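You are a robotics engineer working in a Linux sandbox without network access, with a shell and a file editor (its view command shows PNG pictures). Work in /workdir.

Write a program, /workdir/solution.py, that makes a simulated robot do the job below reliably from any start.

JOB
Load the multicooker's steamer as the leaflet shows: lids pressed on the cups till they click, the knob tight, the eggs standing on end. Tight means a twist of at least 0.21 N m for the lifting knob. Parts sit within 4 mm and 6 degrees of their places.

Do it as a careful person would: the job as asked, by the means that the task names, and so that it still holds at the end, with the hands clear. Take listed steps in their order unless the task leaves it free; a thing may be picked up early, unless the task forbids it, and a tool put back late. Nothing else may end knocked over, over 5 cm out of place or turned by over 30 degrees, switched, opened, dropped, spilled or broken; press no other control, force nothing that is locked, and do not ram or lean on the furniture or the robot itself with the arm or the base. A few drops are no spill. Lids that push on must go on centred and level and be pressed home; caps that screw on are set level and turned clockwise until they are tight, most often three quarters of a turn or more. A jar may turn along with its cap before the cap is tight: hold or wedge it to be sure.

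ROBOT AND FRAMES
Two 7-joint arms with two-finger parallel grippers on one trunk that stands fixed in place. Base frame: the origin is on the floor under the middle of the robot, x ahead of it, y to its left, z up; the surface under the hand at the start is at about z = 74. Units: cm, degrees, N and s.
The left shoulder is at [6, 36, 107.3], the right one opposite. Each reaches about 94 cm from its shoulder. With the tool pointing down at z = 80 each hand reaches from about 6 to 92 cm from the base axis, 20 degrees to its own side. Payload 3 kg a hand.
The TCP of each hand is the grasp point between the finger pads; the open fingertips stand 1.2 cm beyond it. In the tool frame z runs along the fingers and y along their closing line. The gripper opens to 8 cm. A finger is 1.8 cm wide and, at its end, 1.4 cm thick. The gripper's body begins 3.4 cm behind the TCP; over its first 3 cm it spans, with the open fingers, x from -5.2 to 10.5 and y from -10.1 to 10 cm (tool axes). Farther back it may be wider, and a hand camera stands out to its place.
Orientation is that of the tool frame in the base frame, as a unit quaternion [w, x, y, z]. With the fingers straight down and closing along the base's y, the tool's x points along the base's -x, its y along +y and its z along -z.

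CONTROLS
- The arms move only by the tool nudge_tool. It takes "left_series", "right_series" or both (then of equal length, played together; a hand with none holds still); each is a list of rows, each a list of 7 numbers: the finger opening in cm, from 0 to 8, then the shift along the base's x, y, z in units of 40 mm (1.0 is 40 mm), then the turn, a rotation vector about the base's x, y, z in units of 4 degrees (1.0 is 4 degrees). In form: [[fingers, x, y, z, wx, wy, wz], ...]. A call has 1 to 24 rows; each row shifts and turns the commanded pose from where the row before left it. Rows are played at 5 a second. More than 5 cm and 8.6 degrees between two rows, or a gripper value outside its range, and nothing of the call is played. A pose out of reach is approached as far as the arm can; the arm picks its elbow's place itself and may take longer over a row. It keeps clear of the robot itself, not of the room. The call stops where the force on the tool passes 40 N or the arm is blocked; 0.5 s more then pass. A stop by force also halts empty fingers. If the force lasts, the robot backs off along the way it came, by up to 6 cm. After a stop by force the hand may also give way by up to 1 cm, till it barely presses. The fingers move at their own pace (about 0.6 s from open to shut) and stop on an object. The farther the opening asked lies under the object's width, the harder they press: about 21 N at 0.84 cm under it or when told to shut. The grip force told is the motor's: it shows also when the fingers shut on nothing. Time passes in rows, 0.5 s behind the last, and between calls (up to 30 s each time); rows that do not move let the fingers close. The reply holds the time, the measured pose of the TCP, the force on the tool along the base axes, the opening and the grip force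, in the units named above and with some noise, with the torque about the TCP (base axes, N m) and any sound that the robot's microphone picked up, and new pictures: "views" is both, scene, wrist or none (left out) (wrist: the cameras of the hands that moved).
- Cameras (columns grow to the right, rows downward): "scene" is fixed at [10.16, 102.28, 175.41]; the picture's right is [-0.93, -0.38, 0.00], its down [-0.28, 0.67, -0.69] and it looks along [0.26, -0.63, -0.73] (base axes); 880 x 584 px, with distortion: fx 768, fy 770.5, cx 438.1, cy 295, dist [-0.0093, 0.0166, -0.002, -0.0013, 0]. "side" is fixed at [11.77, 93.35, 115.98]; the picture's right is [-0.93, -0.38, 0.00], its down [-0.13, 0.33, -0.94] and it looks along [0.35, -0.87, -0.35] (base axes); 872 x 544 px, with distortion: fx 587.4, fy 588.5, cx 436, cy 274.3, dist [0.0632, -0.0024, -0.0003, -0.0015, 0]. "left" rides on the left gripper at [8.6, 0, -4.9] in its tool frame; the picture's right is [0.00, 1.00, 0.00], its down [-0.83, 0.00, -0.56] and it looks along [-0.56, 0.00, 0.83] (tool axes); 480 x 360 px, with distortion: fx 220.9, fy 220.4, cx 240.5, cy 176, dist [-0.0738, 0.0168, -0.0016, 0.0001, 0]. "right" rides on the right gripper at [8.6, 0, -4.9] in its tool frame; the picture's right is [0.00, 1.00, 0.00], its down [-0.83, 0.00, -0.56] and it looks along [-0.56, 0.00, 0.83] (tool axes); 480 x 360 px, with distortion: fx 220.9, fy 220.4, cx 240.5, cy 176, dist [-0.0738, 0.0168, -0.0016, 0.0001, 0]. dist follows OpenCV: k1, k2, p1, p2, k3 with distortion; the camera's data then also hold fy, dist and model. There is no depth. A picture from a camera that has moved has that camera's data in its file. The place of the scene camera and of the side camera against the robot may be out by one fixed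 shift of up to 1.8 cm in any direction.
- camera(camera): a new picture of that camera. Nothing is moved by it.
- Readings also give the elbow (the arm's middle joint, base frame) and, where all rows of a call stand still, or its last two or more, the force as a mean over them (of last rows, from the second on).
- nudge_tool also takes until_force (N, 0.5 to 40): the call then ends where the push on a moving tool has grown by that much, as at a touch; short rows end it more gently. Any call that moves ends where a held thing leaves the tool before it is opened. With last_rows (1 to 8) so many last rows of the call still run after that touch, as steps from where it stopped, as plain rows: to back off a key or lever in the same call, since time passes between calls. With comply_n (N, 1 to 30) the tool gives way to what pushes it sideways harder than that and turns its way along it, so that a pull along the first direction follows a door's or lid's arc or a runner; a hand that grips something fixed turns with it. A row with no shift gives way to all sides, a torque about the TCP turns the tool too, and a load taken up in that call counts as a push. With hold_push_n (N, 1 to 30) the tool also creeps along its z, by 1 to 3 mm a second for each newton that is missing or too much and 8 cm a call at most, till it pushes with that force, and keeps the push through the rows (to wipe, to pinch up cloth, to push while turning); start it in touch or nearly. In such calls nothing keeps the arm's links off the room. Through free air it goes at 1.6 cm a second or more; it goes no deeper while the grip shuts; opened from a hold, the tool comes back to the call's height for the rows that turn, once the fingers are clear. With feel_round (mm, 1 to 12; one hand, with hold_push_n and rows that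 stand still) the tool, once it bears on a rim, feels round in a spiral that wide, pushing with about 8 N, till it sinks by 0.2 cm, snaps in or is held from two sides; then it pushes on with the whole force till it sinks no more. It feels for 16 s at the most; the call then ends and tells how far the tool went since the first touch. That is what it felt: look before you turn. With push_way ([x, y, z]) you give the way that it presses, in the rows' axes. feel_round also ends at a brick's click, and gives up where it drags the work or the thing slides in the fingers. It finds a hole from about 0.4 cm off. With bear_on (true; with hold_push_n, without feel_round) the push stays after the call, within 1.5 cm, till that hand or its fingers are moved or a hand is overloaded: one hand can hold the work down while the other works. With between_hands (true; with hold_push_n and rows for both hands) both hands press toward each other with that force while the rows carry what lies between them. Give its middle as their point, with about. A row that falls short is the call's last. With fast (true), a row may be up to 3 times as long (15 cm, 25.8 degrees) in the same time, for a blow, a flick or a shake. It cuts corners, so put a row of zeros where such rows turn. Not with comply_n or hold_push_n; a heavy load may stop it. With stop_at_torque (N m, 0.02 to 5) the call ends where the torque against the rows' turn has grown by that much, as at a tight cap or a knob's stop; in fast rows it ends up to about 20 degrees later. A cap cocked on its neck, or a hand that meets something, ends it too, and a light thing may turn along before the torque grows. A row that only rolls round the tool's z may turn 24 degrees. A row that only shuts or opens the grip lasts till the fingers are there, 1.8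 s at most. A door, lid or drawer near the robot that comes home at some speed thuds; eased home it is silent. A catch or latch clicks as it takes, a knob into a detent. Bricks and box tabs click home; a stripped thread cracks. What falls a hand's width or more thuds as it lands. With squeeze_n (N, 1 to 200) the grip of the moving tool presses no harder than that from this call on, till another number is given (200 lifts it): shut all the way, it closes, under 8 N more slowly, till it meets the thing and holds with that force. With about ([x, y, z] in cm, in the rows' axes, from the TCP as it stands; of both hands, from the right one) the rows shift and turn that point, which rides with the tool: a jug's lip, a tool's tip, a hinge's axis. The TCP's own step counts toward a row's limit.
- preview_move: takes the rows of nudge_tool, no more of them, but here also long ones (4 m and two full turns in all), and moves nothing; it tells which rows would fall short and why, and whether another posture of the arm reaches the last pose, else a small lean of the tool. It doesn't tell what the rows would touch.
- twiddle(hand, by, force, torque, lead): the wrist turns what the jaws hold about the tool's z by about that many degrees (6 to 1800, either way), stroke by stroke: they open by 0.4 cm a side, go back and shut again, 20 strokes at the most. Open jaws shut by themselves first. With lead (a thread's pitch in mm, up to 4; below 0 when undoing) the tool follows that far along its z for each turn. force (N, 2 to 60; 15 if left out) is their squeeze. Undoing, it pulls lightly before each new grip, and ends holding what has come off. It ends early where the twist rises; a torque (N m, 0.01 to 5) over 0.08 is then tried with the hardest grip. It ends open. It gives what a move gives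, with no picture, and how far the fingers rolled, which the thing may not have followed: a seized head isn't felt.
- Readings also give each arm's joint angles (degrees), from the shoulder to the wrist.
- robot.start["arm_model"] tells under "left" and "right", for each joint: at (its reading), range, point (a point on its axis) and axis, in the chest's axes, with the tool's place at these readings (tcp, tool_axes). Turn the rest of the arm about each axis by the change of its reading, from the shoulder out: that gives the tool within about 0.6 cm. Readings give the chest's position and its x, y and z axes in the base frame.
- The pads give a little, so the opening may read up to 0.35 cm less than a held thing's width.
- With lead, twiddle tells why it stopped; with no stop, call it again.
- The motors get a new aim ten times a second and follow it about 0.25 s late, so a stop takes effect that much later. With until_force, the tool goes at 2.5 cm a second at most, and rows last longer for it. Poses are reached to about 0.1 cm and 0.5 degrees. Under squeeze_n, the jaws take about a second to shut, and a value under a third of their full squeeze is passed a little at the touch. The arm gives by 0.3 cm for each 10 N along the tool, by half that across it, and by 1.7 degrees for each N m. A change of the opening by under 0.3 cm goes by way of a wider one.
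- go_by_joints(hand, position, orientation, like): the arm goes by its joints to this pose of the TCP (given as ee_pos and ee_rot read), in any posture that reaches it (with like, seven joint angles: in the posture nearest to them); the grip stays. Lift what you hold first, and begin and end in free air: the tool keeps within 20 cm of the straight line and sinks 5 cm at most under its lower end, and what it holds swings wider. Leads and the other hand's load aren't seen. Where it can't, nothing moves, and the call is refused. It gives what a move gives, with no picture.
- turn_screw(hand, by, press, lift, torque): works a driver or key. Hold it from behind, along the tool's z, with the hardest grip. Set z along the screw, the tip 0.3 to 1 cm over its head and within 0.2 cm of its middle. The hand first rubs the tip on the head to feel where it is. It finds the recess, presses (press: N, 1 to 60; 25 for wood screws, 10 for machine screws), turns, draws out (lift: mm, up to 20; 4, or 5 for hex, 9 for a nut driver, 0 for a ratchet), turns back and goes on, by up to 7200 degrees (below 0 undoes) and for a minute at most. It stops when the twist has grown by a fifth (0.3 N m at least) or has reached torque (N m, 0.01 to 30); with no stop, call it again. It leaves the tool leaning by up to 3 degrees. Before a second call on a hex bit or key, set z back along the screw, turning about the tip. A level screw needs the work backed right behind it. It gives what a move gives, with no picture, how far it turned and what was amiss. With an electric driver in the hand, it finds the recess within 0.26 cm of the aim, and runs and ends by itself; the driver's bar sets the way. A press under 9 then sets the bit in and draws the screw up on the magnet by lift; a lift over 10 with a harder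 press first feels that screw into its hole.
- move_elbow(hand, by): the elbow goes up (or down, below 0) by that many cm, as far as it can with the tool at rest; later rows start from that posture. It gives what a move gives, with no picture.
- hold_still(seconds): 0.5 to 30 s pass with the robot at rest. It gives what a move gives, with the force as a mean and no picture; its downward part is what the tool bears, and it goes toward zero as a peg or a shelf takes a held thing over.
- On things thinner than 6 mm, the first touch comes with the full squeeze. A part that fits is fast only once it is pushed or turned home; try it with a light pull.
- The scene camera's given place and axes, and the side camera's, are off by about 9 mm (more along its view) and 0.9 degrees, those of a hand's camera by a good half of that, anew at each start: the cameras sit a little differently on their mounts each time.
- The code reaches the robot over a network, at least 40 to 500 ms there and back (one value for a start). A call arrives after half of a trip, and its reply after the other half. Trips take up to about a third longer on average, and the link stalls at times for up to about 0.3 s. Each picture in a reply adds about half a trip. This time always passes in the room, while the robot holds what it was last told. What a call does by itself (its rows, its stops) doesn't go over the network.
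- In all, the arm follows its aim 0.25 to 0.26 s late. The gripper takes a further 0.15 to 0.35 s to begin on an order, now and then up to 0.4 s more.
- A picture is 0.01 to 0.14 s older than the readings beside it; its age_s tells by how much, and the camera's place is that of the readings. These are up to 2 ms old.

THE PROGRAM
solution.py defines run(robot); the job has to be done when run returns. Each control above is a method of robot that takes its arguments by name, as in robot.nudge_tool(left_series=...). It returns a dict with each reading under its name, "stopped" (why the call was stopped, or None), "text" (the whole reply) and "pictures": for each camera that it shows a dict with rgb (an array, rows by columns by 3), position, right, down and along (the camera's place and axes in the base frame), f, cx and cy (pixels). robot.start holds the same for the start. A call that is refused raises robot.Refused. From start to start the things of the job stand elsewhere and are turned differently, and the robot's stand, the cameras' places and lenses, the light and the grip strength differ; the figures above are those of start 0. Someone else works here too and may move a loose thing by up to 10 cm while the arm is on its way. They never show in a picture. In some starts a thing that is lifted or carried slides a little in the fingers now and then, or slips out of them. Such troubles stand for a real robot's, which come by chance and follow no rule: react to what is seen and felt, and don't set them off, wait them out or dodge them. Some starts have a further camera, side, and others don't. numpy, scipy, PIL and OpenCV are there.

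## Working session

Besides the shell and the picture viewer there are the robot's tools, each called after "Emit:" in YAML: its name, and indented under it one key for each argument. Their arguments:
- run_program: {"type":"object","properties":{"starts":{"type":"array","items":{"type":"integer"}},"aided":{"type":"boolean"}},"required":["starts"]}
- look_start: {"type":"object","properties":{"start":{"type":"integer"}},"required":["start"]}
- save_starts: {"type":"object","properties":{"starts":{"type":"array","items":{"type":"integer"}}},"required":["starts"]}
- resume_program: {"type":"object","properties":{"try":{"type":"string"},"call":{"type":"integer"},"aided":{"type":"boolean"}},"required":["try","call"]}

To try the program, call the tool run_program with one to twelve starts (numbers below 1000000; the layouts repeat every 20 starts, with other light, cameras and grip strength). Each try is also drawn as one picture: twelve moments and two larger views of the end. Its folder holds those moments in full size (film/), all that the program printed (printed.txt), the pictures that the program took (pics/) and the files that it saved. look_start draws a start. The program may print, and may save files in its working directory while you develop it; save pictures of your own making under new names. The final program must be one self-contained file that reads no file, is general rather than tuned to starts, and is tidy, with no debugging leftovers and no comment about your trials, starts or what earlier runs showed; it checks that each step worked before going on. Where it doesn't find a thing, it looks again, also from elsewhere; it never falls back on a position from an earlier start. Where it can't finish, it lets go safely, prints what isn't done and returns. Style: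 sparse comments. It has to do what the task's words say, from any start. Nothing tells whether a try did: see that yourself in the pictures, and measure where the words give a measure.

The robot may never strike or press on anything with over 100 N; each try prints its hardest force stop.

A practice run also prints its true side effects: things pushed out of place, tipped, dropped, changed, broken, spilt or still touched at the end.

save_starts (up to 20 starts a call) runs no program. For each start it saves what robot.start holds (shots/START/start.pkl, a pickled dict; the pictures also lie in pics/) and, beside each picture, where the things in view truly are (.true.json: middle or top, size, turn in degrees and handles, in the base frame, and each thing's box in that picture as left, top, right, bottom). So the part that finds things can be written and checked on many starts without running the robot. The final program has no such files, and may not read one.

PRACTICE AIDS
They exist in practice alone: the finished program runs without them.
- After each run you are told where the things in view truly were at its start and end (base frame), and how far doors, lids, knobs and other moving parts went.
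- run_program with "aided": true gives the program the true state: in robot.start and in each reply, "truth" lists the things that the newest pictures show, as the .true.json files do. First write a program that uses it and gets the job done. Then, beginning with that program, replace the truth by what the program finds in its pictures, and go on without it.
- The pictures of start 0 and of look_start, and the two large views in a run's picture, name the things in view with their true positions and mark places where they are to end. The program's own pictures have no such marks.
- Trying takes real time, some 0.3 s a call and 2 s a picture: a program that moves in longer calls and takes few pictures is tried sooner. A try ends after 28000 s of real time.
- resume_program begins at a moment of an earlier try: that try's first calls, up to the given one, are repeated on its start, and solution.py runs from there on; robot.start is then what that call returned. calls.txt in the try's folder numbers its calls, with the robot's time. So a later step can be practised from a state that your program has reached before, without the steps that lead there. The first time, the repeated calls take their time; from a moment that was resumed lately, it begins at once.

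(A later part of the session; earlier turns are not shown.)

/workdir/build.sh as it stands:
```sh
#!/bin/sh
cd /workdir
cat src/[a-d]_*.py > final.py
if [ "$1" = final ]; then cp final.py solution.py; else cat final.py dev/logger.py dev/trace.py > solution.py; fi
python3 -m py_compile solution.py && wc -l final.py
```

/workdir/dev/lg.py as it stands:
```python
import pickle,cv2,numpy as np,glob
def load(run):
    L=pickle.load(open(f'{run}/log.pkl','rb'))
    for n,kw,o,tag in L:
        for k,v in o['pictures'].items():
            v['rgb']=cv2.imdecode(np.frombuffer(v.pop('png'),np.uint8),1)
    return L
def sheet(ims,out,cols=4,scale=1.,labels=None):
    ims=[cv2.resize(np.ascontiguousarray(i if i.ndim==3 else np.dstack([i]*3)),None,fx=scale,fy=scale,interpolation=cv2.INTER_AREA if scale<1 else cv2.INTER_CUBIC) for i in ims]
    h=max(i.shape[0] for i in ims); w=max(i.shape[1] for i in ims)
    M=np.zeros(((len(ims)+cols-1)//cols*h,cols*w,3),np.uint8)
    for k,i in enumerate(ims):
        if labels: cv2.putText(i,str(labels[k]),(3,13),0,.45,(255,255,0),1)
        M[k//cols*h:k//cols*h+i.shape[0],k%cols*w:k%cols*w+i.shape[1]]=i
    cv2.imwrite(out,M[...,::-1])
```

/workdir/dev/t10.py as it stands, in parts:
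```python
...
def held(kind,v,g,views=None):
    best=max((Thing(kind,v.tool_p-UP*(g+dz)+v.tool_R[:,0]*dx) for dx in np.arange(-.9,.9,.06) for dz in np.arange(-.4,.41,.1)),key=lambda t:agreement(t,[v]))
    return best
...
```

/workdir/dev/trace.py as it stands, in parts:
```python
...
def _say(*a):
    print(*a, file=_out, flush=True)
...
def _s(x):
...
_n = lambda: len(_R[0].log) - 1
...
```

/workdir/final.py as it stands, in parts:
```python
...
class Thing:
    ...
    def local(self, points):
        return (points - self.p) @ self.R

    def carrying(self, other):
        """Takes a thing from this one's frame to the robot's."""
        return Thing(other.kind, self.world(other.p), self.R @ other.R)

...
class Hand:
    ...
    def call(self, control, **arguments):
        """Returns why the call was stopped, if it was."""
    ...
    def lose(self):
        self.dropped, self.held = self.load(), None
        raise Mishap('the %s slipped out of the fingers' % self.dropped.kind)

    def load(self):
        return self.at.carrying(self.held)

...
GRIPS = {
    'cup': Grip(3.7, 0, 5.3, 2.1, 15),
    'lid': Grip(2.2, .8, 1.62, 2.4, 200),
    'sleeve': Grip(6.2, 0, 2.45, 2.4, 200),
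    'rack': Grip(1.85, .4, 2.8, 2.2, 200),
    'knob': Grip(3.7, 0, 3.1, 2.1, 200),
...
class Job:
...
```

View /workdir/view/m.png

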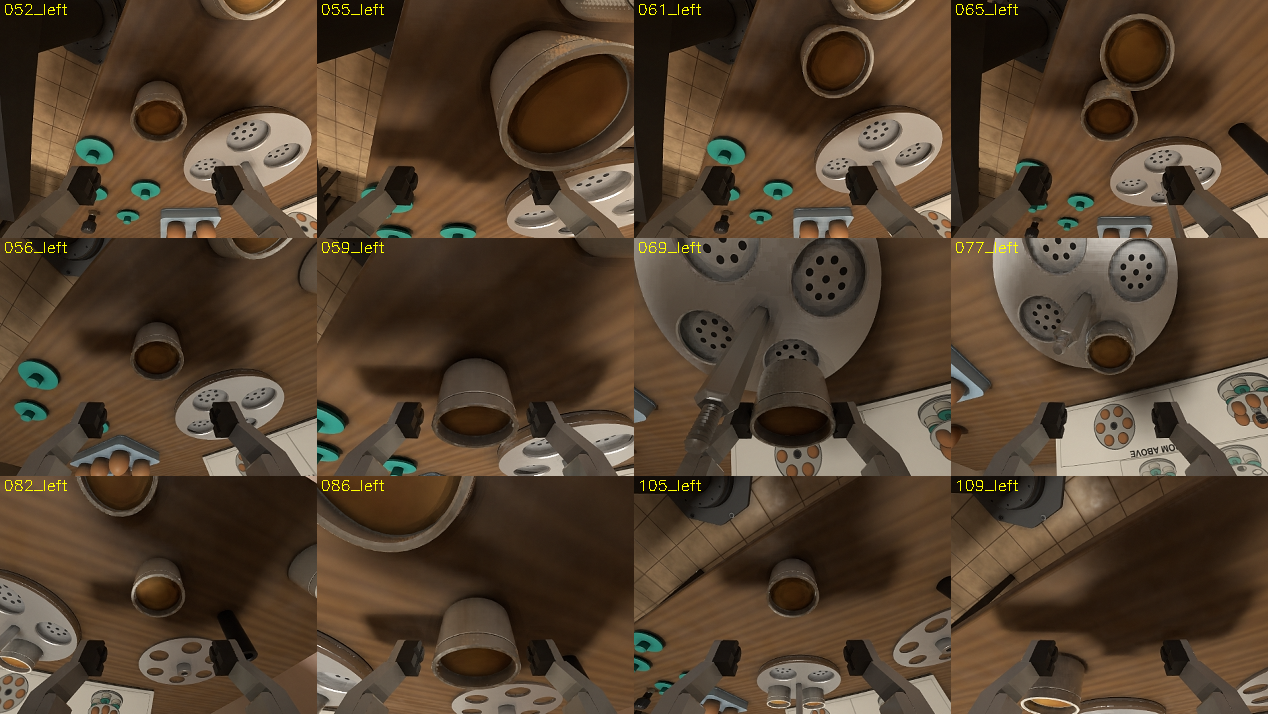

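```bash
cd /workdir; cat dev/logger.py; cat dev/trace.py; cat dev/knobtest.py | head -40
```

```text
import pickle as _pickle, traceback as _tb
class _Log:
    Refused = None
    def __init__(s, robot):
        s._r = robot; s.log = []; s.start = robot.start; s.Refused = robot.Refused
        s._keep('start', {}, robot.start)
    def _keep(s, name, kw, o):
        o = dict(o); o.pop('arm_model', None)
        o['pictures'] = {k: dict(v, rgb=None, png=cv2.imencode('.png', np.ascontiguousarray(v['rgb']))[1].tobytes()) for k, v in (o.get('pictures') or {}).items()}
        s.log.append((name, kw, o, globals().get('_TAG', [''])[0]))
    def __getattr__(s, name):
        f = getattr(s._r, name)
        def g(**kw):
            o = f(**kw); s._keep(name, kw, o); return o
        return g
_TAG = ['']
_run = run
def run(robot):
    r = _Log(robot)
    try:
        _run(r)
    except Exception:
        print(_tb.format_exc())
    finally:
        _pickle.dump(r.log, open('log.pkl', 'wb'))


import time as _time, copy as _copy
np.set_printoptions(precision=2, suppress=True, linewidth=170)
_out = open('trace.txt', 'w')
def _say(*a):
    print(*a, file=_out, flush=True)
def _v(p): return '[' + ' '.join('%.2f' % a for a in p) + ']'
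def _s(x):
    if isinstance(x, Plan): return 'Plan(%.1f %s %s grasp%s release%s)' % (x.cost, x.hand.side, x.thing.kind, _s(x.grasp), _s(x.release))
    if isinstance(x, Thing):
        if x.kind == 'tool': return '<%.0f %.0f %.0f y%.0f p%.0f>' % (*x.p, wrap(yaw_of(x.R)), np.degrees(np.arcsin(np.clip(x.R[2, 0], -1, 1))))
        return '%s%s%s%s%s' % (x.kind, _v(x.p), ' t%.1f' % x.tilt if x.tilt > .05 else '', ' y%.1f' % wrap(yaw_of(x.R)) if x.kind in SYMMETRY else '', ' s%.2f' % x.score if x.score else '')
    if isinstance(x, Hand): return x.side
    if isinstance(x, View): return 'v'
    if isinstance(x, (list, tuple)): return '[' + ', '.join(_s(a) for a in x) + ']'
    if isinstance(x, float): return '%.2f' % x
    return str(x) if not callable(x) else 'f'
_depth = [0]
_R = [None]
_states = {}
_n = lambda: len(_R[0].log) - 1
def _wrap(cls, name, post=None, pre=None):
    f = getattr(cls, name)
    def g(self, *a, **k):
        t0 = _time.process_time(); _TAG[0] = name; d = _depth[0]
        if pre: _say(' ' * d + '%d %s %s' % (_n(), name, pre(self, a)))
        _depth[0] += 1
        try:
            r = f(self, *a, **k)
        except Exception as e:
            if not getattr(e, 'told', 0): _say(' ' * d + '%d %s RAISED %r' % (_n(), name, e)); e.told = 1
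            raise
        finally:
            _depth[0] = d
        t = _time.process_time() - t0
        if post: _say(' ' * d + '%d %s -> %s%s' % (_n(), name, post(self, a, r), ' cpu%.0f' % t if t > 3 else ''))
        return r
    setattr(cls, name, g)
def _truth(thing):
    N = {'base': 'steamer base', 'cup': 'pudding cup', 'sleeve': 'spacer sleeve', 'rack': 'egg rack', 'egg': 'brown egg', 'lid': 'cup lid', 'knob': 'lifting knob'}
    for n, kw, o, tag in _R[0].log[::-1][:6]:
        T = [t for t in o.get('truth') or [] if t['name'] == N[thing.kind] and norm(thing.middle - t['centre']) < 2.5]
        if T:
            t = min(T, key=lambda t: norm(thing.middle - t['centre']))
            return ' ERR%s T%s%s' % (_v(thing.middle - t['centre']), t['tilt'], ' y%.1f' % wrap(yaw_of(thing.R) - t['yaw'], 60) if thing.kind in SYMMETRY else '')
    return ''
def _keep(s, a):
    H = [{k: v for k, v in vars(h).items() if k not in ('robot', 'reply')} for h in s.hands]
    _states[_n()] = _pickle.dumps(({k: v for k, v in vars(s).items() if k not in ('robot', 'hands')}, H)) if 0 else _plain(({k: v for k, v in vars(s).items() if k not in ('robot', 'hands')}, H))
    _pickle.dump(_states, open('states.pkl', 'wb'))
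    return '%s %.0fs' % (a[0].kind, s.hands[0].reply['clock'] if s.hands[0].reply['clock'] > s.hands[1].reply['clock'] else s.hands[1].reply['clock'])
def _plain(x):
    if isinstance(x, Thing): return {'THING': (x.kind, x.p.copy(), x.R.copy(), _plain(x.load), x.score)}
    if isinstance(x, dict): return {k: _plain(v) for k, v in x.items()}
    if isinstance(x, (list, tuple)): return [_plain(v) for v in x]
    return _copy.copy(x)
def _unplain(x):
    if isinstance(x, dict) and 'THING' in x:
        k, p, R, load, score = x['THING']; t = Thing(k, p, R, _unplain(load)); t.score = score; return t
    if isinstance(x, dict): return {k: _unplain(v) for k, v in x.items()}
    if isinstance(x, list): return [_unplain(v) for v in x]
    return x
def _restore(job, state):
    J, H = _unplain(state); vars(job).update(J)
    for h, d in zip(job.hands, H): vars(h).update(d)
_wrap(Job, 'install', pre=_keep)
for _m in ('search', 'find_base', 'set_down', 'review', 'finish', 'put_aside', 'inspect'): _wrap(Job, _m, pre=lambda s, a: _s(a)[1:-1])
_wrap(Job, 'calibrate', lambda s, a, r: 'None %s%s %s %s' % (_s(s.base), _truth(s.base), s.hands[0].mount, s.hands[1].mount))
_wrap(Job, 'locate', lambda s, a, r: '%s x%d %s' % (a[0], len(r), _s(r[-1]) + _truth(r[-1]) if r else ''))
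_wrap(Job, 'route', lambda s, a, r: _s(r))
_wrap(Job, 'spot', lambda s, a, r: _s(r) + _truth(r))
_wrap(Job, 'pick', lambda s, a, r: '%s gap %.2f' % (r and _s(a[0].hand.held), a[0].hand.gap))
_wrap(Job, 'check_grip', lambda s, a, r: _s(a[0].held) + _truth(a[0].load()))
_wrap(Job, 'follow_base', lambda s, a, r: '%s s%.2f%s' % (r, s.base.score, _truth(s.base)))
for _m in ('seat', 'press_lid', 'slide_on', 'screw_on'):
    _wrap(Job, _m, lambda s, a, r: '%s off%s %s M%.2f' % (r, _v(a[0].at.p - a[1].p), a[0].sounds[-8:], a[0].reply[a[0].side + '_moment'][2]))
_wrap(Job, 'examine', lambda s, a, r: '%dv %s off%s%s' % (len(a[1]), _s(r), _v(r.middle - a[0].middle), _truth(r)))
_wrap(Hand, 'feel_round', lambda s, a, r: s.reply['stopped'])
_wrap(Hand, 'twiddle', lambda s, a, r: [(o['stopped'], o.get('fingers rolled')) for n, kw, o, t in _R[0].log[-8:] if n == 'twiddle'])
_wrap(Hand, 'unwind', lambda s, a, r: s.side)
_oldinit = Job.__init__
def _init(self, robot):
    _R[0] = robot; _oldinit(self, robot)
Job.__init__ = _init


_screw0 = Job.screw_on
def _screw(self, hand, at):
    place = Thing('knob', UP * 10.4)
    rng = np.random.default_rng(int(abs(self.robot.start['left_ee_pos'][0] * 1e4)))
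    for k in range(10):
        off = polar([.1, .14, .18, .3, .12][k % 5], rng.uniform(0, 360))
        aim = pose(at.p + off, at.R)
        hand.settle(raised(aim, 1.5), .06)
        n0 = _n()
        ok = self.start_thread(hand, aim)
        out = 'T%d off%.2f %s' % (k, norm(off), ok)
        for n, kw, r, tag in self.robot.log[n0 + 1:]:
            out += ' |%s%s F%s' % ('f' if 'feel_round' in kw else 'p' if 'hold_push_n' in kw else '', _v(np.array(r[hand.side + '_ee_pos']) - at.p), np.array(r.get(hand.side + '_mean force', r[hand.side + '_force'])).round().astype(int))
        n = 0
        while ok and n < 5:
            n += 1; level = hand.at.p[2]
            hand.follow([pose(hand.at.p, spin(a) @ hand.at.R) for a in range(8, (80 if n == 1 else 32) + 1, 8)], hold_push_n=2, comply_n=2, push_way=[0, 0, 1])
            hand.rest(5, hold_push_n=3, comply_n=1, push_way=[0, 0, 1])
            ok = hand.at.p[2] - level < .6
        _say(out + ' undo%d' % n)
        if ok: break
        hand.move(raised(hand.at, at.p[2] + 3.5 - hand.at.p[2]))
        at = self.carry(hand, lambda: self.base.carrying(place), 1.)
    r = _screw0(self, hand, at)
    return r
Job.screw_on = _screw
_places0 = Job.places
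Job.places = lambda self: [p for p in _places0(self) if p.kind not in ('egg', 'lid')]
```

```bash
cd /workdir; cat > dev/drop2.py <<'EOF'


# dev only: lets things fall on purpose, to practise the recoveries
_DROP = {'cup': .0, 'lid': .08, 'sleeve': .3, 'rack': .3, 'knob': .9, 'egg': .35}
_rng = [None]; _drops = [0]; _armed = [False]; _job = [None]
_pick0 = Job.pick
def _pick(self, plan, wary):
    if _rng[0] is None: _rng[0] = np.random.default_rng(int(abs(self.robot.start['left_ee_pos'][0] * 1e4 + self.robot.start['right_ee_pos'][1] * 77700)))
    _armed[0] = False; _job[0] = self
    r = _pick0(self, plan, wary); kind = plan.thing.kind
    if r and _drops[0] < 5 and _rng[0].random() < _DROP[kind] and plan.thing.tilt < 45:
        _armed[0] = True
    return r
Job.pick = _pick
_follow0 = Hand.follow
def _follow(self, poses, **options):
    if not self.held or not _armed[0] or options: return _follow0(self, poses, **options)
    kind, job = self.held.kind, _job[0]
    ok = []
    for k, at in enumerate(poses):
        t = at.carrying(self.held); h = t.bottom - job.table
        if kind == 'egg':
            q = np.abs(job.tray.local(t.p)[:2]) - [10.3, 6.9]
            good = h < 2.55 and q.max() > 1 and all(p.carrying(self.held).bottom - job.table < 2.55 for p in poses[k:k + 4])
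        else:
            good = h > (8 if kind in ('knob', 'sleeve') else 1.5)
        if good: ok.append(k)
    if len(ok) < 3: return _follow0(self, poses)
    k = int(_rng[0].choice(ok)); _armed[0] = False
    _drops[0] += 1; _DROP[kind] *= .6 if kind == 'egg' else .15
    if k > 14:
        _follow0(self, poses[:k - 14]); poses = poses[k - 14:]; k = 14
    poses = poses + [poses[-1]] * 8
    rows = self.rows(poses[:k + 7])
    for r in rows[k:k + 2]: r[0] = min(self.gap + .5, 8.)
    held, self.held = self.held, None
    self.call('nudge_tool', **{self.side + '_series': rows})
    self.held = held
    _say('%d FORCED DROP %s gap %.2f heard %s' % (_n(), _s(poses[k + 2].carrying(held)), self.gap, self.sounds))
    if self.gap < GRIPS[kind].width * .6: self.lose()
    return _follow0(self, poses[k + 7:])
Hand.follow = _follow
EOF
cat final.py dev/logger.py dev/trace.py dev/drop2.py > solution.py; python3 -m py_compile solution.py
```

```text
(no output)
```

Emit:
run_program:
  starts: [120,121,123,124,127,129,132,135]
  aided: true

```text
start 120: the program ran to its end; ended at 1441 s after 476 calls; force stops 0; side effects: none; picture: runs/031_start120/film.png
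truly, at the start (base frame, cm): steamer base middle [49.8, 4.1, 79.7], turned -41.0 degrees; pudding cup middle [29.7, 19.4, 76.1], turned 39.0 degrees; pudding cup middle [35.5, 52.2, 76.1], turned -6.0 degrees; pudding cup middle [32.2, 40.8, 76.1], turned 28.0 degrees; pudding cup middle [37.1, 30.2, 76.1], turned -125.0 degrees; spacer sleeve middle [54.5, 47.1, 77.4], turned 78.0 degrees; egg rack middle [52.5, 33.6, 75.0], turned -91.0 degrees; brown egg middle [45.6, -18.7, 77.5], turned -91.0 degrees; brown egg middle [45.5, -25.5, 77.5], turned -91.0 degrees; brown egg middle [45.4, -32.3, 77.5], turned -91.0 degrees; brown egg middle [52.4, -18.8, 77.5], turned -91.0 degrees; brown egg middle [52.3, -25.6, 77.5], turned -91.0 degrees; brown egg middle [52.2, -32.4, 77.5], turned -91.0 degrees; cup lid middle [26.5, -12.5, 75.1], turned -19.0 degrees; cup lid middle [28.9, -22.5, 75.1], turned -120.0 degrees; cup lid middle [29.5, 4.5, 75.1], turned 147.0 degrees
truly, at the end (base frame, cm): steamer base middle [49.8, 4.1, 79.7], turned -41.0 degrees; pudding cup middle [55.3, 4.4, 76.5], turned -12.0 degrees; pudding cup middle [49.5, 9.6, 76.5], turned -78.0 degrees; pudding cup middle [44.2, 3.7, 76.5], turned -113.0 degrees; pudding cup middle [50.2, -1.5, 76.5], turned 133.0 degrees; spacer sleeve middle [49.8, 4.1, 79.0], turned 37.0 degrees; egg rack middle [49.8, 4.1, 83.4], turned -102.0 degrees; brown egg middle [45.6, -18.7, 77.5], turned -91.0 degrees; brown egg middle [45.5, -25.5, 77.5], turned -91.0 degrees; brown egg middle [45.4, -32.3, 77.5], turned -91.0 degrees; brown egg middle [52.4, -18.8, 77.5], turned -91.0 degrees; brown egg middle [52.3, -25.6, 77.5], turned -91.0 degrees; brown egg middle [52.2, -32.4, 77.5], turned -91.0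 degrees; cup lid middle [50.2, -1.5, 79.2], turned -1.0 degrees; cup lid middle [44.2, 3.7, 79.2], turned -71.0 degrees; cup lid middle [55.3, 4.4, 79.2], turned 115.0 degrees
Trying again: the rack slipped out of the fingers.
Trying again: the knob slipped out of the fingers.
Trying again: the knob is not between the fingers.
Trying again: the knob is not between the fingers.
Trying again: the knob is not between the fingers.
Trying again: the knob is not between the fingers.
Trying again: the knob is not between the fingers.
Trying again: the knob is not between the fingers.
Trying again: the knob is not between the fingers.
Trying again: the knob is not between the fingers.
Trying again: the knob is not between the fingers.
Giving up: the knob could not be put in its place.
Not done: 6 egg(s) not in place, 1 knob(s) not in place, knob not tight.

start 121: the program ran to its end; ended at 1710 s after 613 calls; force stops 0; side effects: none; picture: runs/031_start121/film.png
truly, at the start (base frame, cm): steamer base middle [51.7, 8.8, 79.7], turned -85.0 degrees; pudding cup middle [35.9, 18.8, 76.1], turned 156.0 degrees; pudding cup middle [35.7, 53.8, 76.1], turned 92.0 degrees; pudding cup middle [35.6, 35.5, 76.1], turned 29.0 degrees; pudding cup middle [37.7, 44.7, 76.1], turned -102.0 degrees; spacer sleeve middle [25.9, 34.1, 77.4], turned -28.0 degrees; egg rack middle [55.4, 35.4, 75.0], turned 139.0 degrees; brown egg middle [52.2, -7.8, 77.5], turned -102.0 degrees; brown egg middle [50.9, -14.5, 77.5], turned -102.0 degrees; brown egg middle [49.5, -21.2, 77.5], turned -102.0 degrees; brown egg middle [58.9, -9.2, 77.5], turned -102.0 degrees; brown egg middle [57.5, -15.9, 77.5], turned -102.0 degrees; brown egg middle [56.2, -22.5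, 77.5], turned -102.0 degrees; cup lid middle [29.9, -6.7, 75.1], turned -103.0 degrees; cup lid middle [29.3, -18.4, 75.1], turned -109.0 degrees; cup lid middle [33.6, 5.7, 75.1], turned 4.0 degrees
truly, at the end (base frame, cm): steamer base middle [51.5, 8.8, 79.7], turned -85.0 degrees; pudding cup middle [55.8, 5.2, 76.5], turned 131.0 degrees; pudding cup middle [47.2, 12.3, 76.5], turned 44.0 degrees; pudding cup middle [47.9, 4.5, 76.5], turned -46.0 degrees; pudding cup middle [55.1, 13.1, 76.5], turned 112.0 degrees; spacer sleeve middle [51.5, 8.8, 79.0], turned -52.0 degrees; egg rack middle [51.5, 8.8, 83.4], turned 95.0 degrees; brown egg middle [56.6, 12.3, 84.2], turned -156.0 degrees; brown egg middle [57.1, 6.2, 84.2], turned -96.0 degrees; brown egg middle [45.9, 11.4, 84.2], turned -117.0 degrees; brown egg middle [50.9, 14.9, 84.2], turned -46.0 degrees; brown egg middle [46.4, 5.2, 84.2], turned 74.0 degrees; brown egg middle [52.1, 2.6, 84.2], turned -54.0 degrees; cup lid middle [55.1, 13.1, 79.2], turned -88.0 degrees; cup lid middle [47.2, 12.3, 79.2], turned -35.0 degrees; cup lid middle [55.8, 5.2, 79.2], turned 49.0 degrees
Trying again: the cup is not between the fingers.
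Trying again: the knob slipped out of the fingers.
Trying again: the egg slipped out of the fingers.
The steamer is loaded.

start 123: the program ran to its end; ended at 2408 s after 838 calls; force stops 0; side effects: st egg4 broken; picture: runs/031_start123/film.png
truly, at the start (base frame, cm): steamer base middle [47.0, 11.1, 79.7], turned 89.0 degrees; pudding cup middle [29.6, 19.1, 76.1], turned -41.0 degrees; pudding cup middle [29.8, 43.7, 76.1], turned 132.0 degrees; pudding cup middle [46.3, 27.9, 76.1], turned 156.0 degrees; pudding cup middle [32.6, 34.8, 76.1], turned -65.0 degrees; spacer sleeve middle [41.0, 44.9, 77.4], turned -139.0 degrees; egg rack middle [61.3, 39.2, 75.0], turned 175.0 degrees; brown egg middle [48.8, -5.2, 77.5], turned -90.0 degrees; brown egg middle [48.9, -12.0, 77.5], turned -90.0 degrees; brown egg middle [49.0, -18.8, 77.5], turned -90.0 degrees; brown egg middle [55.6, -5.2, 77.5], turned -90.0 degrees; brown egg middle [55.7, -12.0, 77.5], turned -90.0 degrees; brown egg middle [55.8, -18.8, 77.5], turned -90.0 degrees; cup lid middle [34.7, -6.8, 75.1], turned 90.0 degrees; cup lid middle [26.7, -14.9, 75.1], turned -103.0 degrees; cup lid middle [31.0, 3.1, 75.1], turned -2.0 degrees
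truly, at the end (base frame, cm): steamer base middle [47.0, 11.2, 79.7], turned 89.0 degrees; pudding cup middle [50.8, 7.0, 76.5], turned -23.0 degrees; pudding cup middle [42.9, 7.3, 76.5], turned 21.0 degrees; pudding cup middle [51.0, 15.0, 76.5], turned -166.0 degrees; pudding cup middle [43.2, 15.1, 76.5], turned -30.0 degrees; spacer sleeve middle [47.0, 11.1, 79.0], turned 180.0 degrees; egg rack middle [47.0, 11.1, 83.4], turned 149.0 degrees; brown egg middle [46.8, 4.9, 84.2], turned -101.0 degrees; brown egg middle [52.4, 14.1, 84.2], turned -80.0 degrees; brown egg middle [47.1, 17.3, 84.2], turned 10.0 degrees; brown egg middle [52.2, 7.9, 84.2], turned -104.0 degrees; brown egg middle [-856.2, 1105.0, -5997.3], turned -57.0 degrees; brown egg middle [41.7, 14.4, 84.2], turned 162.0 degrees; cup lid middle [50.8, 7.0, 79.2], turned 118.0 degrees; cup lid middle [42.9, 7.3, 79.2], turned -133.0 degrees; cup lid middle [51.0, 15.0, 79.2], turned -3.0 degrees
Trying again: the rack slipped out of the fingers.
Trying again: the egg slipped out of the fingers.
Trying again: the egg slipped out of the fingers.
Trying again: the egg was not where it had been.
Trying again: the egg slipped out of the fingers.
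Trying again: the egg did not go into its place.
Trying again: the egg did not go into its place.
Trying again: the egg did not go into its place.
Trying again: the fingers met something over the egg.
Trying again: the fingers met something over the egg.
Trying again: the fingers met something over the egg.
Giving up: the egg could not be put in its place.
Not done: 1 egg(s) not in place, egg broken.

start 124: the program ran to its end; ended at 1574 s after 559 calls; force stops 0; side effects: none; picture: runs/031_start124/film.png
truly, at the start (base frame, cm): steamer base middle [62.6, 9.9, 79.7], turned -155.0 degrees; pudding cup middle [35.7, 17.1, 76.1], turned -151.0 degrees; pudding cup middle [48.8, 29.1, 76.1], turned -145.0 degrees; pudding cup middle [45.2, 17.8, 76.1], turned 61.0 degrees; pudding cup middle [45.0, 48.3, 76.1], turned -118.0 degrees; spacer sleeve middle [42.9, 6.5, 77.4], turned 79.0 degrees; egg rack middle [72.1, 41.1, 75.0], turned 30.0 degrees; brown egg middle [60.2, -11.8, 77.5], turned -82.0 degrees; brown egg middle [61.2, -18.5, 77.5], turned -82.0 degrees; brown egg middle [62.1, -25.3, 77.5], turned -82.0 degrees; brown egg middle [66.9, -10.9, 77.5], turned -82.0 degrees; brown egg middle [67.9, -17.6, 77.5], turned -82.0 degrees; brown egg middle [47.6, -40.3, 76.8], turned -110.0 degrees; cup lid middle [39.3, -13.0, 75.1], turned -101.0 degrees; cup lid middle [38.8, -23.5, 75.1], turned -114.0 degrees; cup lid middle [50.1, -11.0, 75.1], turned 55.0 degrees
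truly, at the end (base frame, cm): steamer base middle [62.6, 9.9, 79.7], turned -154.0 degrees; pudding cup middle [60.7, 4.5, 76.5], turned 145.0 degrees; pudding cup middle [64.5, 15.1, 76.5], turned 164.0 degrees; pudding cup middle [67.9, 8.1, 76.5], turned 67.0 degrees; pudding cup middle [57.2, 11.7, 76.5], turned 177.0 degrees; spacer sleeve middle [62.5, 9.8, 79.0], turned 75.0 degrees; egg rack middle [62.5, 9.8, 83.4], turned 26.0 degrees; brown egg middle [68.1, 12.5, 84.2], turned -47.0 degrees; brown egg middle [57.4, 13.3, 84.2], turned -34.0 degrees; brown egg middle [56.9, 7.1, 84.2], turned 151.0 degrees; brown egg middle [63.0, 16.0, 84.2], turned -94.0 degrees; brown egg middle [67.7, 6.3, 84.2], turned -157.0 degrees; brown egg middle [62.1, 3.6, 84.2], turned -45.0 degrees; cup lid middle [64.5, 15.1, 79.2], turned -119.0 degrees; cup lid middle [57.2, 11.7, 79.2], turned -129.0 degrees; cup lid middle [67.9, 8.1, 79.2], turned 51.0 degrees
Trying again: the lid is not between the fingers.
Trying again: the rack slipped out of the fingers.
Trying again: the egg slipped out of the fingers.
The steamer is loaded.

start 127: the program ran to its end; ended at 1523 s after 539 calls; force stops 0; side effects: none; picture: runs/031_start127/film.png
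truly, at the start (base frame, cm): steamer base middle [57.6, 18.3, 79.7], turned 175.0 degrees; pudding cup middle [33.0, 37.3, 76.1], turned 94.0 degrees; pudding cup middle [34.3, 47.1, 76.1], turned -176.0 degrees; pudding cup middle [32.8, 12.4, 76.1], turned -115.0 degrees; pudding cup middle [42.1, 15.5, 76.1], turned 131.0 degrees; spacer sleeve middle [39.2, 34.9, 77.4], turned 110.0 degrees; egg rack middle [55.3, 44.2, 75.0], turned -113.0 degrees; brown egg middle [51.4, -14.5, 77.5], turned -70.0 degrees; brown egg middle [53.7, -20.8, 77.5], turned -70.0 degrees; brown egg middle [56.1, -27.2, 77.5], turned -70.0 degrees; brown egg middle [57.8, -12.1, 77.5], turned -70.0 degrees; brown egg middle [60.1, -18.5, 77.5], turned -70.0 degrees; brown egg middle [62.5, -24.9, 77.5], turned -70.0 degrees; cup lid middle [30.0, -7.1, 75.1], turned -54.0 degrees; cup lid middle [31.9, -19.2, 75.1], turned -69.0 degrees; cup lid middle [39.1, 3.5, 75.1], turned 128.0 degrees
truly, at the end (base frame, cm): steamer base middle [57.6, 18.3, 79.7], turned 175.0 degrees; pudding cup middle [53.2, 14.8, 76.5], turned -21.0 degrees; pudding cup middle [54.0, 22.7, 76.5], turned 149.0 degrees; pudding cup middle [61.1, 13.9, 76.5], turned -110.0 degrees; pudding cup middle [61.8, 21.9, 76.5], turned -174.0 degrees; spacer sleeve middle [57.6, 18.3, 79.0], turned 113.0 degrees; egg rack middle [57.5, 18.3, 83.4], turned -125.0 degrees; brown egg middle [53.9, 13.2, 84.2], turned -172.0 degrees; brown egg middle [55.0, 23.9, 84.2], turned -76.0 degrees; brown egg middle [51.4, 18.9, 84.2], turned -56.0 degrees; brown egg middle [61.1, 23.3, 84.2], turned 64.0 degrees; brown egg middle [63.7, 17.7, 84.2], turned -35.0 degrees; brown egg middle [60.1, 12.6, 84.2], turned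 -5.0 degrees; cup lid middle [61.1, 13.9, 79.2], turned -9.0 degrees; cup lid middle [53.2, 14.8, 79.2], turned -115.0 degrees; cup lid middle [61.8, 21.9, 79.2], turned -167.0 degrees
Trying again: the sleeve slipped out of the fingers.
Trying again: the egg slipped out of the fingers.
The steamer is loaded.

start 129: the program ran to its end; ended at 2636 s after 893 calls; force stops 0; side effects: none; picture: runs/031_start129/film.png
truly, at the start (base frame, cm): steamer base middle [54.9, 0.0, 79.7], turned 78.0 degrees; pudding cup middle [38.1, 5.4, 76.1], turned 17.0 degrees; pudding cup middle [26.0, 21.6, 76.1], turned 93.0 degrees; pudding cup middle [34.2, 17.7, 76.1], turned -64.0 degrees; pudding cup middle [40.5, 41.8, 76.1], turned 81.0 degrees; spacer sleeve middle [29.7, 6.5, 77.4], turned -24.0 degrees; egg rack middle [52.6, 25.7, 75.0], turned 102.0 degrees; brown egg middle [53.2, -17.0, 77.5], turned -103.0 degrees; brown egg middle [51.7, -23.6, 77.5], turned -103.0 degrees; brown egg middle [50.1, -30.2, 77.5], turned -103.0 degrees; brown egg middle [59.9, -18.5, 77.5], turned -103.0 degrees; brown egg middle [58.3, -25.2, 77.5], turned -103.0 degrees; brown egg middle [44.4, -40.6, 76.8], turned -94.0 degrees; cup lid middle [36.0, -17.8, 75.1], turned -77.0 degrees; cup lid middle [27.4, -23.2, 75.1], turned -120.0 degrees; cup lid middle [31.8, -5.6, 75.1], turned -19.0 degrees
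truly, at the end (base frame, cm): steamer base middle [54.8, 0.0, 79.7], turned 78.0 degrees; pudding cup middle [59.5, 2.9, 76.5], turned -5.0 degrees; pudding cup middle [50.0, -3.1, 76.5], turned 81.0 degrees; pudding cup middle [57.9, -4.7, 76.5], turned -76.0 degrees; pudding cup middle [51.8, 4.7, 76.5], turned 59.0 degrees; spacer sleeve middle [54.8, -0.1, 79.0], turned -8.0 degrees; egg rack middle [54.8, -0.1, 83.4], turned 78.0 degrees; brown egg middle [60.7, 1.8, 84.2], turned 175.0 degrees; brown egg middle [48.9, -2.0, 84.2], turned -119.0 degrees; brown egg middle [53.5, -6.2, 84.2], turned -151.0 degrees; brown egg middle [56.1, 6.0, 84.2], turned -56.0 degrees; brown egg middle [59.4, -4.2, 84.2], turned -175.0 degrees; brown egg middle [50.2, 4.1, 84.2], turned -119.0 degrees; cup lid middle [57.9, -4.7, 79.2], turned -148.0 degrees; cup lid middle [50.0, -3.1, 79.2], turned -162.0 degrees; cup lid middle [59.5, 2.9, 79.2], turned -21.0 degrees
Trying again: the sleeve slipped out of the fingers.
Trying again: the knob slipped out of the fingers.
Trying again: the egg slipped out of the fingers.
Trying again: the egg slipped out of the fingers.
Trying again: the egg slipped out of the fingers.
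Trying again: a move was refused (it found no way there; nothing moved).
Trying again: the egg did not go into its place.
Trying again: the egg did not go into its place.
Trying again: the egg is not between the fingers.
The steamer is loaded.

start 132: the program ran to its end; ended at 1657 s after 586 calls; force stops 0; side effects: none; picture: runs/031_start132/film.png
truly, at the start (base frame, cm): steamer base middle [76.6, 14.5, 79.7], turned -160.0 degrees; pudding cup middle [60.1, 55.6, 76.1], turned -14.0 degrees; pudding cup middle [61.7, 43.3, 76.1], turned -169.0 degrees; pudding cup middle [58.9, 24.5, 76.1], turned -3.0 degrees; pudding cup middle [66.3, 34.3, 76.1], turned -81.0 degrees; spacer sleeve middle [57.9, 13.0, 77.4], turned -171.0 degrees; egg rack middle [82.6, 41.8, 75.0], turned 168.0 degrees; brown egg middle [73.8, -2.6, 77.5], turned -94.0 degrees; brown egg middle [73.3, -9.4, 77.5], turned -94.0 degrees; brown egg middle [72.8, -16.2, 77.5], turned -94.0 degrees; brown egg middle [80.6, -3.1, 77.5], turned -94.0 degrees; brown egg middle [80.1, -9.9, 77.5], turned -94.0 degrees; brown egg middle [65.4, -30.2, 76.8], turned 116.0 degrees; cup lid middle [53.8, -1.4, 75.1], turned 179.0 degrees; cup lid middle [53.0, -11.4, 75.1], turned -110.0 degrees; cup lid middle [62.7, -2.0, 75.1], turned 172.0 degrees
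truly, at the end (base frame, cm): steamer base middle [76.5, 14.4, 79.7], turned -161.0 degrees; pudding cup middle [71.4, 17.0, 76.5], turned -15.0 degrees; pudding cup middle [74.0, 9.5, 76.5], turned -140.0 degrees; pudding cup middle [81.5, 11.9, 76.5], turned 16.0 degrees; pudding cup middle [79.0, 19.4, 76.5], turned -138.0 degrees; spacer sleeve middle [76.4, 14.4, 79.0], turned -172.0 degrees; egg rack middle [76.4, 14.5, 83.4], turned 138.0 degrees; brown egg middle [82.3, 16.4, 84.2], turned -35.0 degrees; brown egg middle [77.7, 20.5, 84.2], turned -115.0 degrees; brown egg middle [81.1, 10.4, 84.2], turned -145.0 degrees; brown egg middle [75.2, 8.4, 84.2], turned -105.0 degrees; brown egg middle [71.8, 18.6, 84.2], turned -123.0 degrees; brown egg middle [70.6, 12.5, 84.2], turned 116.0 degrees; cup lid middle [79.0, 19.4, 79.2], turned -93.0 degrees; cup lid middle [71.4, 16.9, 79.2], turned -42.0 degrees; cup lid middle [81.5, 11.9, 79.2], turned -159.0 degrees
Trying again: the cup is not between the fingers.
Trying again: the rack slipped out of the fingers.
Trying again: the knob slipped out of the fingers.
Trying again: no way was found to move the knob.
Trying again: the egg slipped out of the fingers.
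The steamer is loaded.

start 135: the program ran to its end; ended at 1166 s after 410 calls; force stops 0; side effects: none; picture: runs/031_start135/film.png
truly, at the start (base frame, cm): steamer base middle [71.0, 11.4, 79.7], turned -69.0 degrees; pudding cup middle [44.6, 48.9, 76.1], turned -176.0 degrees; pudding cup middle [53.2, 47.5, 76.1], turned -90.0 degrees; pudding cup middle [49.3, 14.1, 76.1], turned -135.0 degrees; pudding cup middle [45.4, 34.1, 76.1], turned -96.0 degrees; spacer sleeve middle [51.5, 55.9, 77.4], turned -137.0 degrees; egg rack middle [70.0, 40.8, 75.0], turned 19.0 degrees; brown egg middle [61.8, -7.5, 77.5], turned -93.0 degrees; brown egg middle [61.4, -14.2, 77.5], turned -93.0 degrees; brown egg middle [61.1, -21.0, 77.5], turned -93.0 degrees; brown egg middle [68.6, -7.8, 77.5], turned -93.0 degrees; brown egg middle [68.2, -14.6, 77.5], turned -93.0 degrees; brown egg middle [67.9, -21.4, 77.5], turned -93.0 degrees; cup lid middle [42.9, -1.8, 75.1], turned 46.0 degrees; cup lid middle [42.9, -13.5, 75.1], turned -105.0 degrees; cup lid middle [51.9, 2.1, 75.1], turned -106.0 degrees
truly, at the end (base frame, cm): steamer base middle [71.0, 11.4, 79.7], turned -69.0 degrees; pudding cup middle [66.0, 13.7, 76.5], turned -175.0 degrees; pudding cup middle [68.8, 6.3, 76.5], turned -159.0 degrees; pudding cup middle [76.1, 9.0, 76.5], turned -104.0 degrees; pudding cup middle [73.2, 16.5, 76.5], turned -165.0 degrees; spacer sleeve middle [71.0, 11.3, 79.0], turned -176.0 degrees; egg rack middle [71.0, 11.4, 83.4], turned -9.0 degrees; brown egg middle [61.8, -7.5, 77.5], turned -93.0 degrees; brown egg middle [61.4, -14.2, 77.5], turned -93.0 degrees; brown egg middle [61.1, -21.0, 77.5], turned -93.0 degrees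; brown egg middle [68.6, -7.8, 77.5], turned -93.0 degrees; brown egg middle [68.2, -14.6, 77.5], turned -93.0 degrees; brown egg middle [67.9, -21.4, 77.5], turned -93.0 degrees; cup lid middle [73.2, 16.5, 79.2], turned 147.0 degrees; cup lid middle [66.0, 13.7, 79.2], turned -103.0 degrees; cup lid middle [76.1, 9.0, 79.2], turned -78.0 degrees
Trying again: the rack slipped out of the fingers.
Trying again: the knob slipped out of the fingers.
Trying again: no way was found to move the knob.
Trying again: no way was found to move the knob.
Trying again: no way was found to move the knob.
Trying again: no way was found to move the knob.
Trying again: no way was found to move the knob.
Trying again: no way was found to move the knob.
Trying again: no way was found to move the knob.
Trying again: no way was found to move the knob.
Trying again: no way was found to move the knob.
Giving up: the knob could not be put in its place.
Not done: 6 egg(s) not in place, 1 knob(s) not in place, knob not tight.
```

```bash
cd /workdir; cat dev/tr.sh; for s in 120 135; do echo == $s; sed -n '/install knob/,$p' runs/031_start$s/trace.txt | cut -c1-190 | head -46; done
```

```text
#!/bin/sh
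# compact trace: dev/tr.sh run [from-call|word] [to-call] [exclude-regex]
f=/workdir/runs/$1/trace.txt; [ -f $f ] || f=$(ls /workdir/runs/$1*/trace.txt | head -1)
a=${2:-0}; case $a in [a-z]*) a=$(grep -m1 "install $a" $f | awk '{print $1}');; esac
sed -E 's/ -> / /; s/^ +//; s/([[ s-])0\./\1./g; s/ snap M.*//' $f | awk -v a=$a -v b=${3:-99999} '$1>=a && $1<=b' | grep -vE "${4:-follow_base True}" | cut -c1-150
== 120
266 install knob 672s
 268 route -> Plan(4.1 right knob grasp<36 -37 78 y10 p0> release<50 4 88 y49 p0>)
  270 spot -> knob[35.67 -37.38 74.03] s0.56
 274 pick -> knob[0.03 0.00 3.71] t179.5 gap 3.10
277 FORCED DROP knob[42.59 -5.61 84.66] gap 0.01 heard 
 279 search knob, [43.2  -4.84 87.94]
  286 locate -> knob x2 knob[55.88 -2.77 77.26] t89.6 s0.43 cpu39
  286 examine -> 2v knob[49.84 4.19 84.66] t0.3 s0.05 off[0.03 0.10 0.23]
  289 unwind -> right
  297 locate -> knob x1 knob[42.49 -5.53 74.03] s0.61 cpu16
  300 unwind -> right
 301 route -> Plan(6.7 left knob grasp<42 -6 78 y-120 p15> release<52 28 78 y-20 p15>) cpu6
  304 spot -> knob[42.51 -5.59 74.03] s0.36
 307 pick RAISED Mishap('the knob is not between the fingers')
 310 route -> Plan(6.7 left knob grasp<43 -6 78 y-120 p15> release<52 28 78 y-20 p15>) cpu5
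   320 locate -> knob x1 knob[42.53 -5.54 74.03] s0.53 cpu22
  320 spot -> knob[42.53 -5.54 74.03] s0.53 cpu22
 323 pick RAISED Mishap('the knob is not between the fingers')
 325 review 
 333 route -> Plan(6.8 left knob grasp<43 -5 78 y-120 p15> release<52 28 78 y-20 p15>) cpu6
  345 unwind -> right
   348 locate -> knob x1 knob[42.52 -5.55 74.03] s0.57 cpu22
  348 spot -> knob[42.52 -5.55 74.03] s0.57 cpu23
 351 pick RAISED Mishap('the knob is not between the fingers')
 354 route -> Plan(6.7 left knob grasp<43 -6 78 y-120 p15> release<52 28 78 y-20 p15>) cpu5
   364 locate -> knob x1 knob[42.51 -5.52 74.03] s0.56 cpu22
  364 spot -> knob[42.51 -5.52 74.03] s0.56 cpu22
 367 pick RAISED Mishap('the knob is not between the fingers')
 370 route -> Plan(6.7 left knob grasp<43 -6 78 y-120 p15> release<52 28 78 y-20 p15>) cpu6
   380 locate -> knob x1 knob[42.54 -5.52 74.03] s0.58 cpu23
  380 spot -> knob[42.54 -5.52 74.03] s0.58 cpu23
 383 pick RAISED Mishap('the knob is not between the fingers')
 385 review 
 393 route -> Plan(6.8 left knob grasp<43 -5 78 y-120 p15> release<52 28 78 y-20 p15>) cpu6
  395 unwind -> left
  406 unwind -> right
   409 locate -> knob x1 knob[42.50 -5.55 74.03] s0.57 cpu23
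  409 spot -> knob[42.50 -5.55 74.03] s0.57 cpu23
 412 pick RAISED Mishap('the knob is not between the fingers')
 415 route -> Plan(6.7 left knob grasp<43 -6 78 y-120 p15> release<52 28 78 y-20 p15>) cpu6
   425 locate -> knob x1 knob[42.51 -5.53 74.03] s0.52 cpu21
  425 spot -> knob[42.51 -5.53 74.03] s0.52 cpu22
 428 pick RAISED Mishap('the knob is not between the fingers')
 431 route -> Plan(6.7 left knob grasp<43 -6 78 y-120 p15> release<52 28 78 y-20 p15>) cpu6
   441 locate -> knob x1 knob[42.51 -5.52 74.03] s0.57 cpu22
  441 spot -> knob[42.51 -5.53 74.03] s0.57 cpu22
== 135
267 install knob 680s
 268 route -> Plan(1.8 left knob grasp<39 -24 78 y-70 p0> release<71 11 88 y-29 p0>)
  270 spot -> knob[39.35 -24.32 73.99] s0.43
 275 pick -> knob[0.03 0.00 3.64] t179.7 gap 3.13
279 FORCED DROP knob[65.14 13.19 85.79] gap 0.01 heard 
 281 search knob, [67.33 12.38 88.36]
  287 locate -> knob x1 knob[60.60 17.37 77.14] t90.5 s0.44 cpu53
  287 examine -> 2v knob[71.17 11.36 84.56] t1.1 s0.08 off[0.06 -0.01 0.17]
  293 locate -> knob x0  cpu9
  296 unwind -> left
  300 locate -> knob x1 knob[42.42 19.39 78.40] t178.4 s0.69 cpu106
  300 examine -> 3v knob[71.18 11.36 84.56] t1.1 s0.07 off[0.07 0.01 0.17]
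  308 locate -> knob x1 knob[42.36 19.50 78.49] t179.2 s0.64 cpu7
 308 route -> None
 313 unwind -> left
  316 locate -> knob x1 knob[42.36 19.52 78.49] t179.2 s0.64 cpu7
 316 spot -> knob[42.36 19.52 78.49] t179.2 s0.64 cpu7
 318 route -> None
  325 locate -> knob x1 knob[42.36 19.51 78.49] t179.3 s0.65 cpu7
 325 spot -> knob[42.36 19.51 78.49] t179.3 s0.65 cpu7
 327 review 
 332 route -> None
  339 locate -> knob x1 knob[42.40 19.49 78.45] t179.5 s0.74 cpu4
 339 spot -> knob[42.40 19.49 78.45] t179.5 s0.74 cpu4
 341 route -> None
  347 locate -> knob x1 knob[42.43 19.50 78.47] t179.8 s0.72 cpu6
 347 spot -> knob[42.43 19.50 78.47] t179.8 s0.72 cpu6
 349 route -> None
  355 locate -> knob x1 knob[42.38 19.46 78.47] t179.3 s0.71 cpu6
 355 spot -> knob[42.38 19.46 78.47] t179.3 s0.71 cpu6
 357 review 
 362 route -> None
 365 unwind -> right
  372 locate -> knob x1 knob[42.39 19.48 78.48] t179.4 s0.72 cpu6
 372 spot -> knob[42.39 19.48 78.48] t179.4 s0.72 cpu6
 374 route -> None
  380 locate -> knob x1 knob[42.39 19.46 78.46] t179.6 s0.72 cpu7
 380 spot -> knob[42.39 19.46 78.46] t179.6 s0.72 cpu7
 382 route -> None
  388 locate -> knob x1 knob[42.41 19.46 78.46] t179.4 s0.72 cpu6
 388 spot -> knob[42.40 19.46 78.46] t179.3 s0.73 cpu6
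 390 review 
 395 route -> None
 398 unwind -> right
  405 locate -> knob x1 knob[42.44 19.50 78.46] t179.9 s0.75 cpu4
 405 spot -> knob[42.44 19.50 78.46] t179.9 s0.75 cpu4
```

```bash
cd /workdir; cat dev/full.py; cat > dev/pic.py <<'EOF'
import sys,pickle,cv2,numpy as np
run=sys.argv[1]; a,b=map(int,sys.argv[2].split('-')); cols=int(sys.argv[3]) if len(sys.argv)>3 else 4; sc=float(sys.argv[4]) if len(sys.argv)>4 else .66
L=pickle.load(open('/workdir/runs/%s/log.pkl'%run,'rb')); ims=[]
for k in range(a,min(b+1,len(L))):
    for s,p in L[k][2]['pictures'].items():
        i=cv2.imdecode(np.frombuffer(p['png'],np.uint8),1)[:,:,::-1].copy(); i=cv2.resize(i,None,fx=sc,fy=sc,interpolation=cv2.INTER_CUBIC)
        cv2.putText(i,'%d %s'%(k,s),(3,14),0,.5,(0,255,255),1); ims.append(i)
h,w=ims[0].shape[:2]; M=np.zeros(((len(ims)+cols-1)//cols*h,cols*w,3),np.uint8)
for k,i in enumerate(ims): M[k//cols*h:k//cols*h+h,k%cols*w:k%cols*w+w]=i
cv2.imwrite('/workdir/view/m.png',M); print(len(ims))
EOF
python3 dev/pic.py 031_start120 294-322 3 .85
```

```text
import sys,time,re; sys.path.insert(0,'dev')
from lg import *
exec(open('final.py').read())
np.set_printoptions(precision=2, suppress=True, linewidth=170)
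_src=open('dev/vt.py').read()
exec(_src[_src.index('KIND='):])
class Fake:
    Refused=KeyError
    def __init__(s,start): s.start=start
    def preview_move(s,**k): return {'text':'ok'}
def setup(run):
    L=load(run); job=Job(Fake(L[0][2]))
    t=open(run+'/trace.txt').read()
    m=re.search(r'calibrate(?:\(\))? -> None.*\[([^\[\]]*)\] \[([^\[\]]*)\]',t)
    if m:
        for h,g in zip(job.hands,m.groups()): h.mount=np.array(g.split(),float)
    area = grid(np.arange(30, 70), np.arange(-35, 45), [74])
    V=[View(o,h.side,h.mount,h.wood) for n,kw,o,tg in L[1:8] if len(o['pictures'])==2 for h in job.hands]
    for hand in job.hands:
        hand.wood = np.median(np.vstack([sample(v.colour, v.project(area))[sample(v.clear, v.project(area)) > .99] for v in V if v.side == hand.side]), 0)
    def view(k):
        o=L[k][2]; h=[h for h in job.hands if h.side in o['pictures']][0]
        return View(o,h.side,h.mount,h.wood)
    return L,job,view
def calls(L,a,b):
    for k in range(a,min(b,len(L))):
        n,kw,o,tag=L[k]
        side='left' if 'left_series' in kw or kw.get('hand')=='left' else 'right'
        if n=='preview_move': print(k,n,o['text'][:150]); continue
        rows=np.array(kw.get(side+'_series',[[0]*7]))
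        w,x,y,z=o[side+'_ee_rot']; R=Rotation.from_quat([x,y,z,w]).as_matrix()
        print(k,'%.0fs'%o['clock'],n[:5],side[0],len(rows),'g%.1f'%rows[-1,0],rows[:,1:4].sum(0)*4,{a:b for a,b in kw.items() if 'series' not in a and a!='hand'},'->',np.array(o[side+'_ee_pos']),'y%.1f'%wrap(yaw_of(R)),'gap',o[side+'_finger_gap'],'F',np.array(o.get(side+'_mean force',o[side+'_force'])),(o['stopped'] or '')[:60],o.get('heard') or '')
import pickle
_t=open('dev/trace.py').read(); exec(_t[_t.index('def _v(p)'):_t.index('_depth = [0]')]); exec(_t[_t.index('def _unplain'):_t.index("_wrap(Job, 'install'")])
def state(run,k):
    L,job,view=setup(run); S=pickle.load(open(run+'/states.pkl','rb')); _restore(job,S[max(a for a in S if a<=k)]); job.park=lambda h:None
    return L,job,view
6
```

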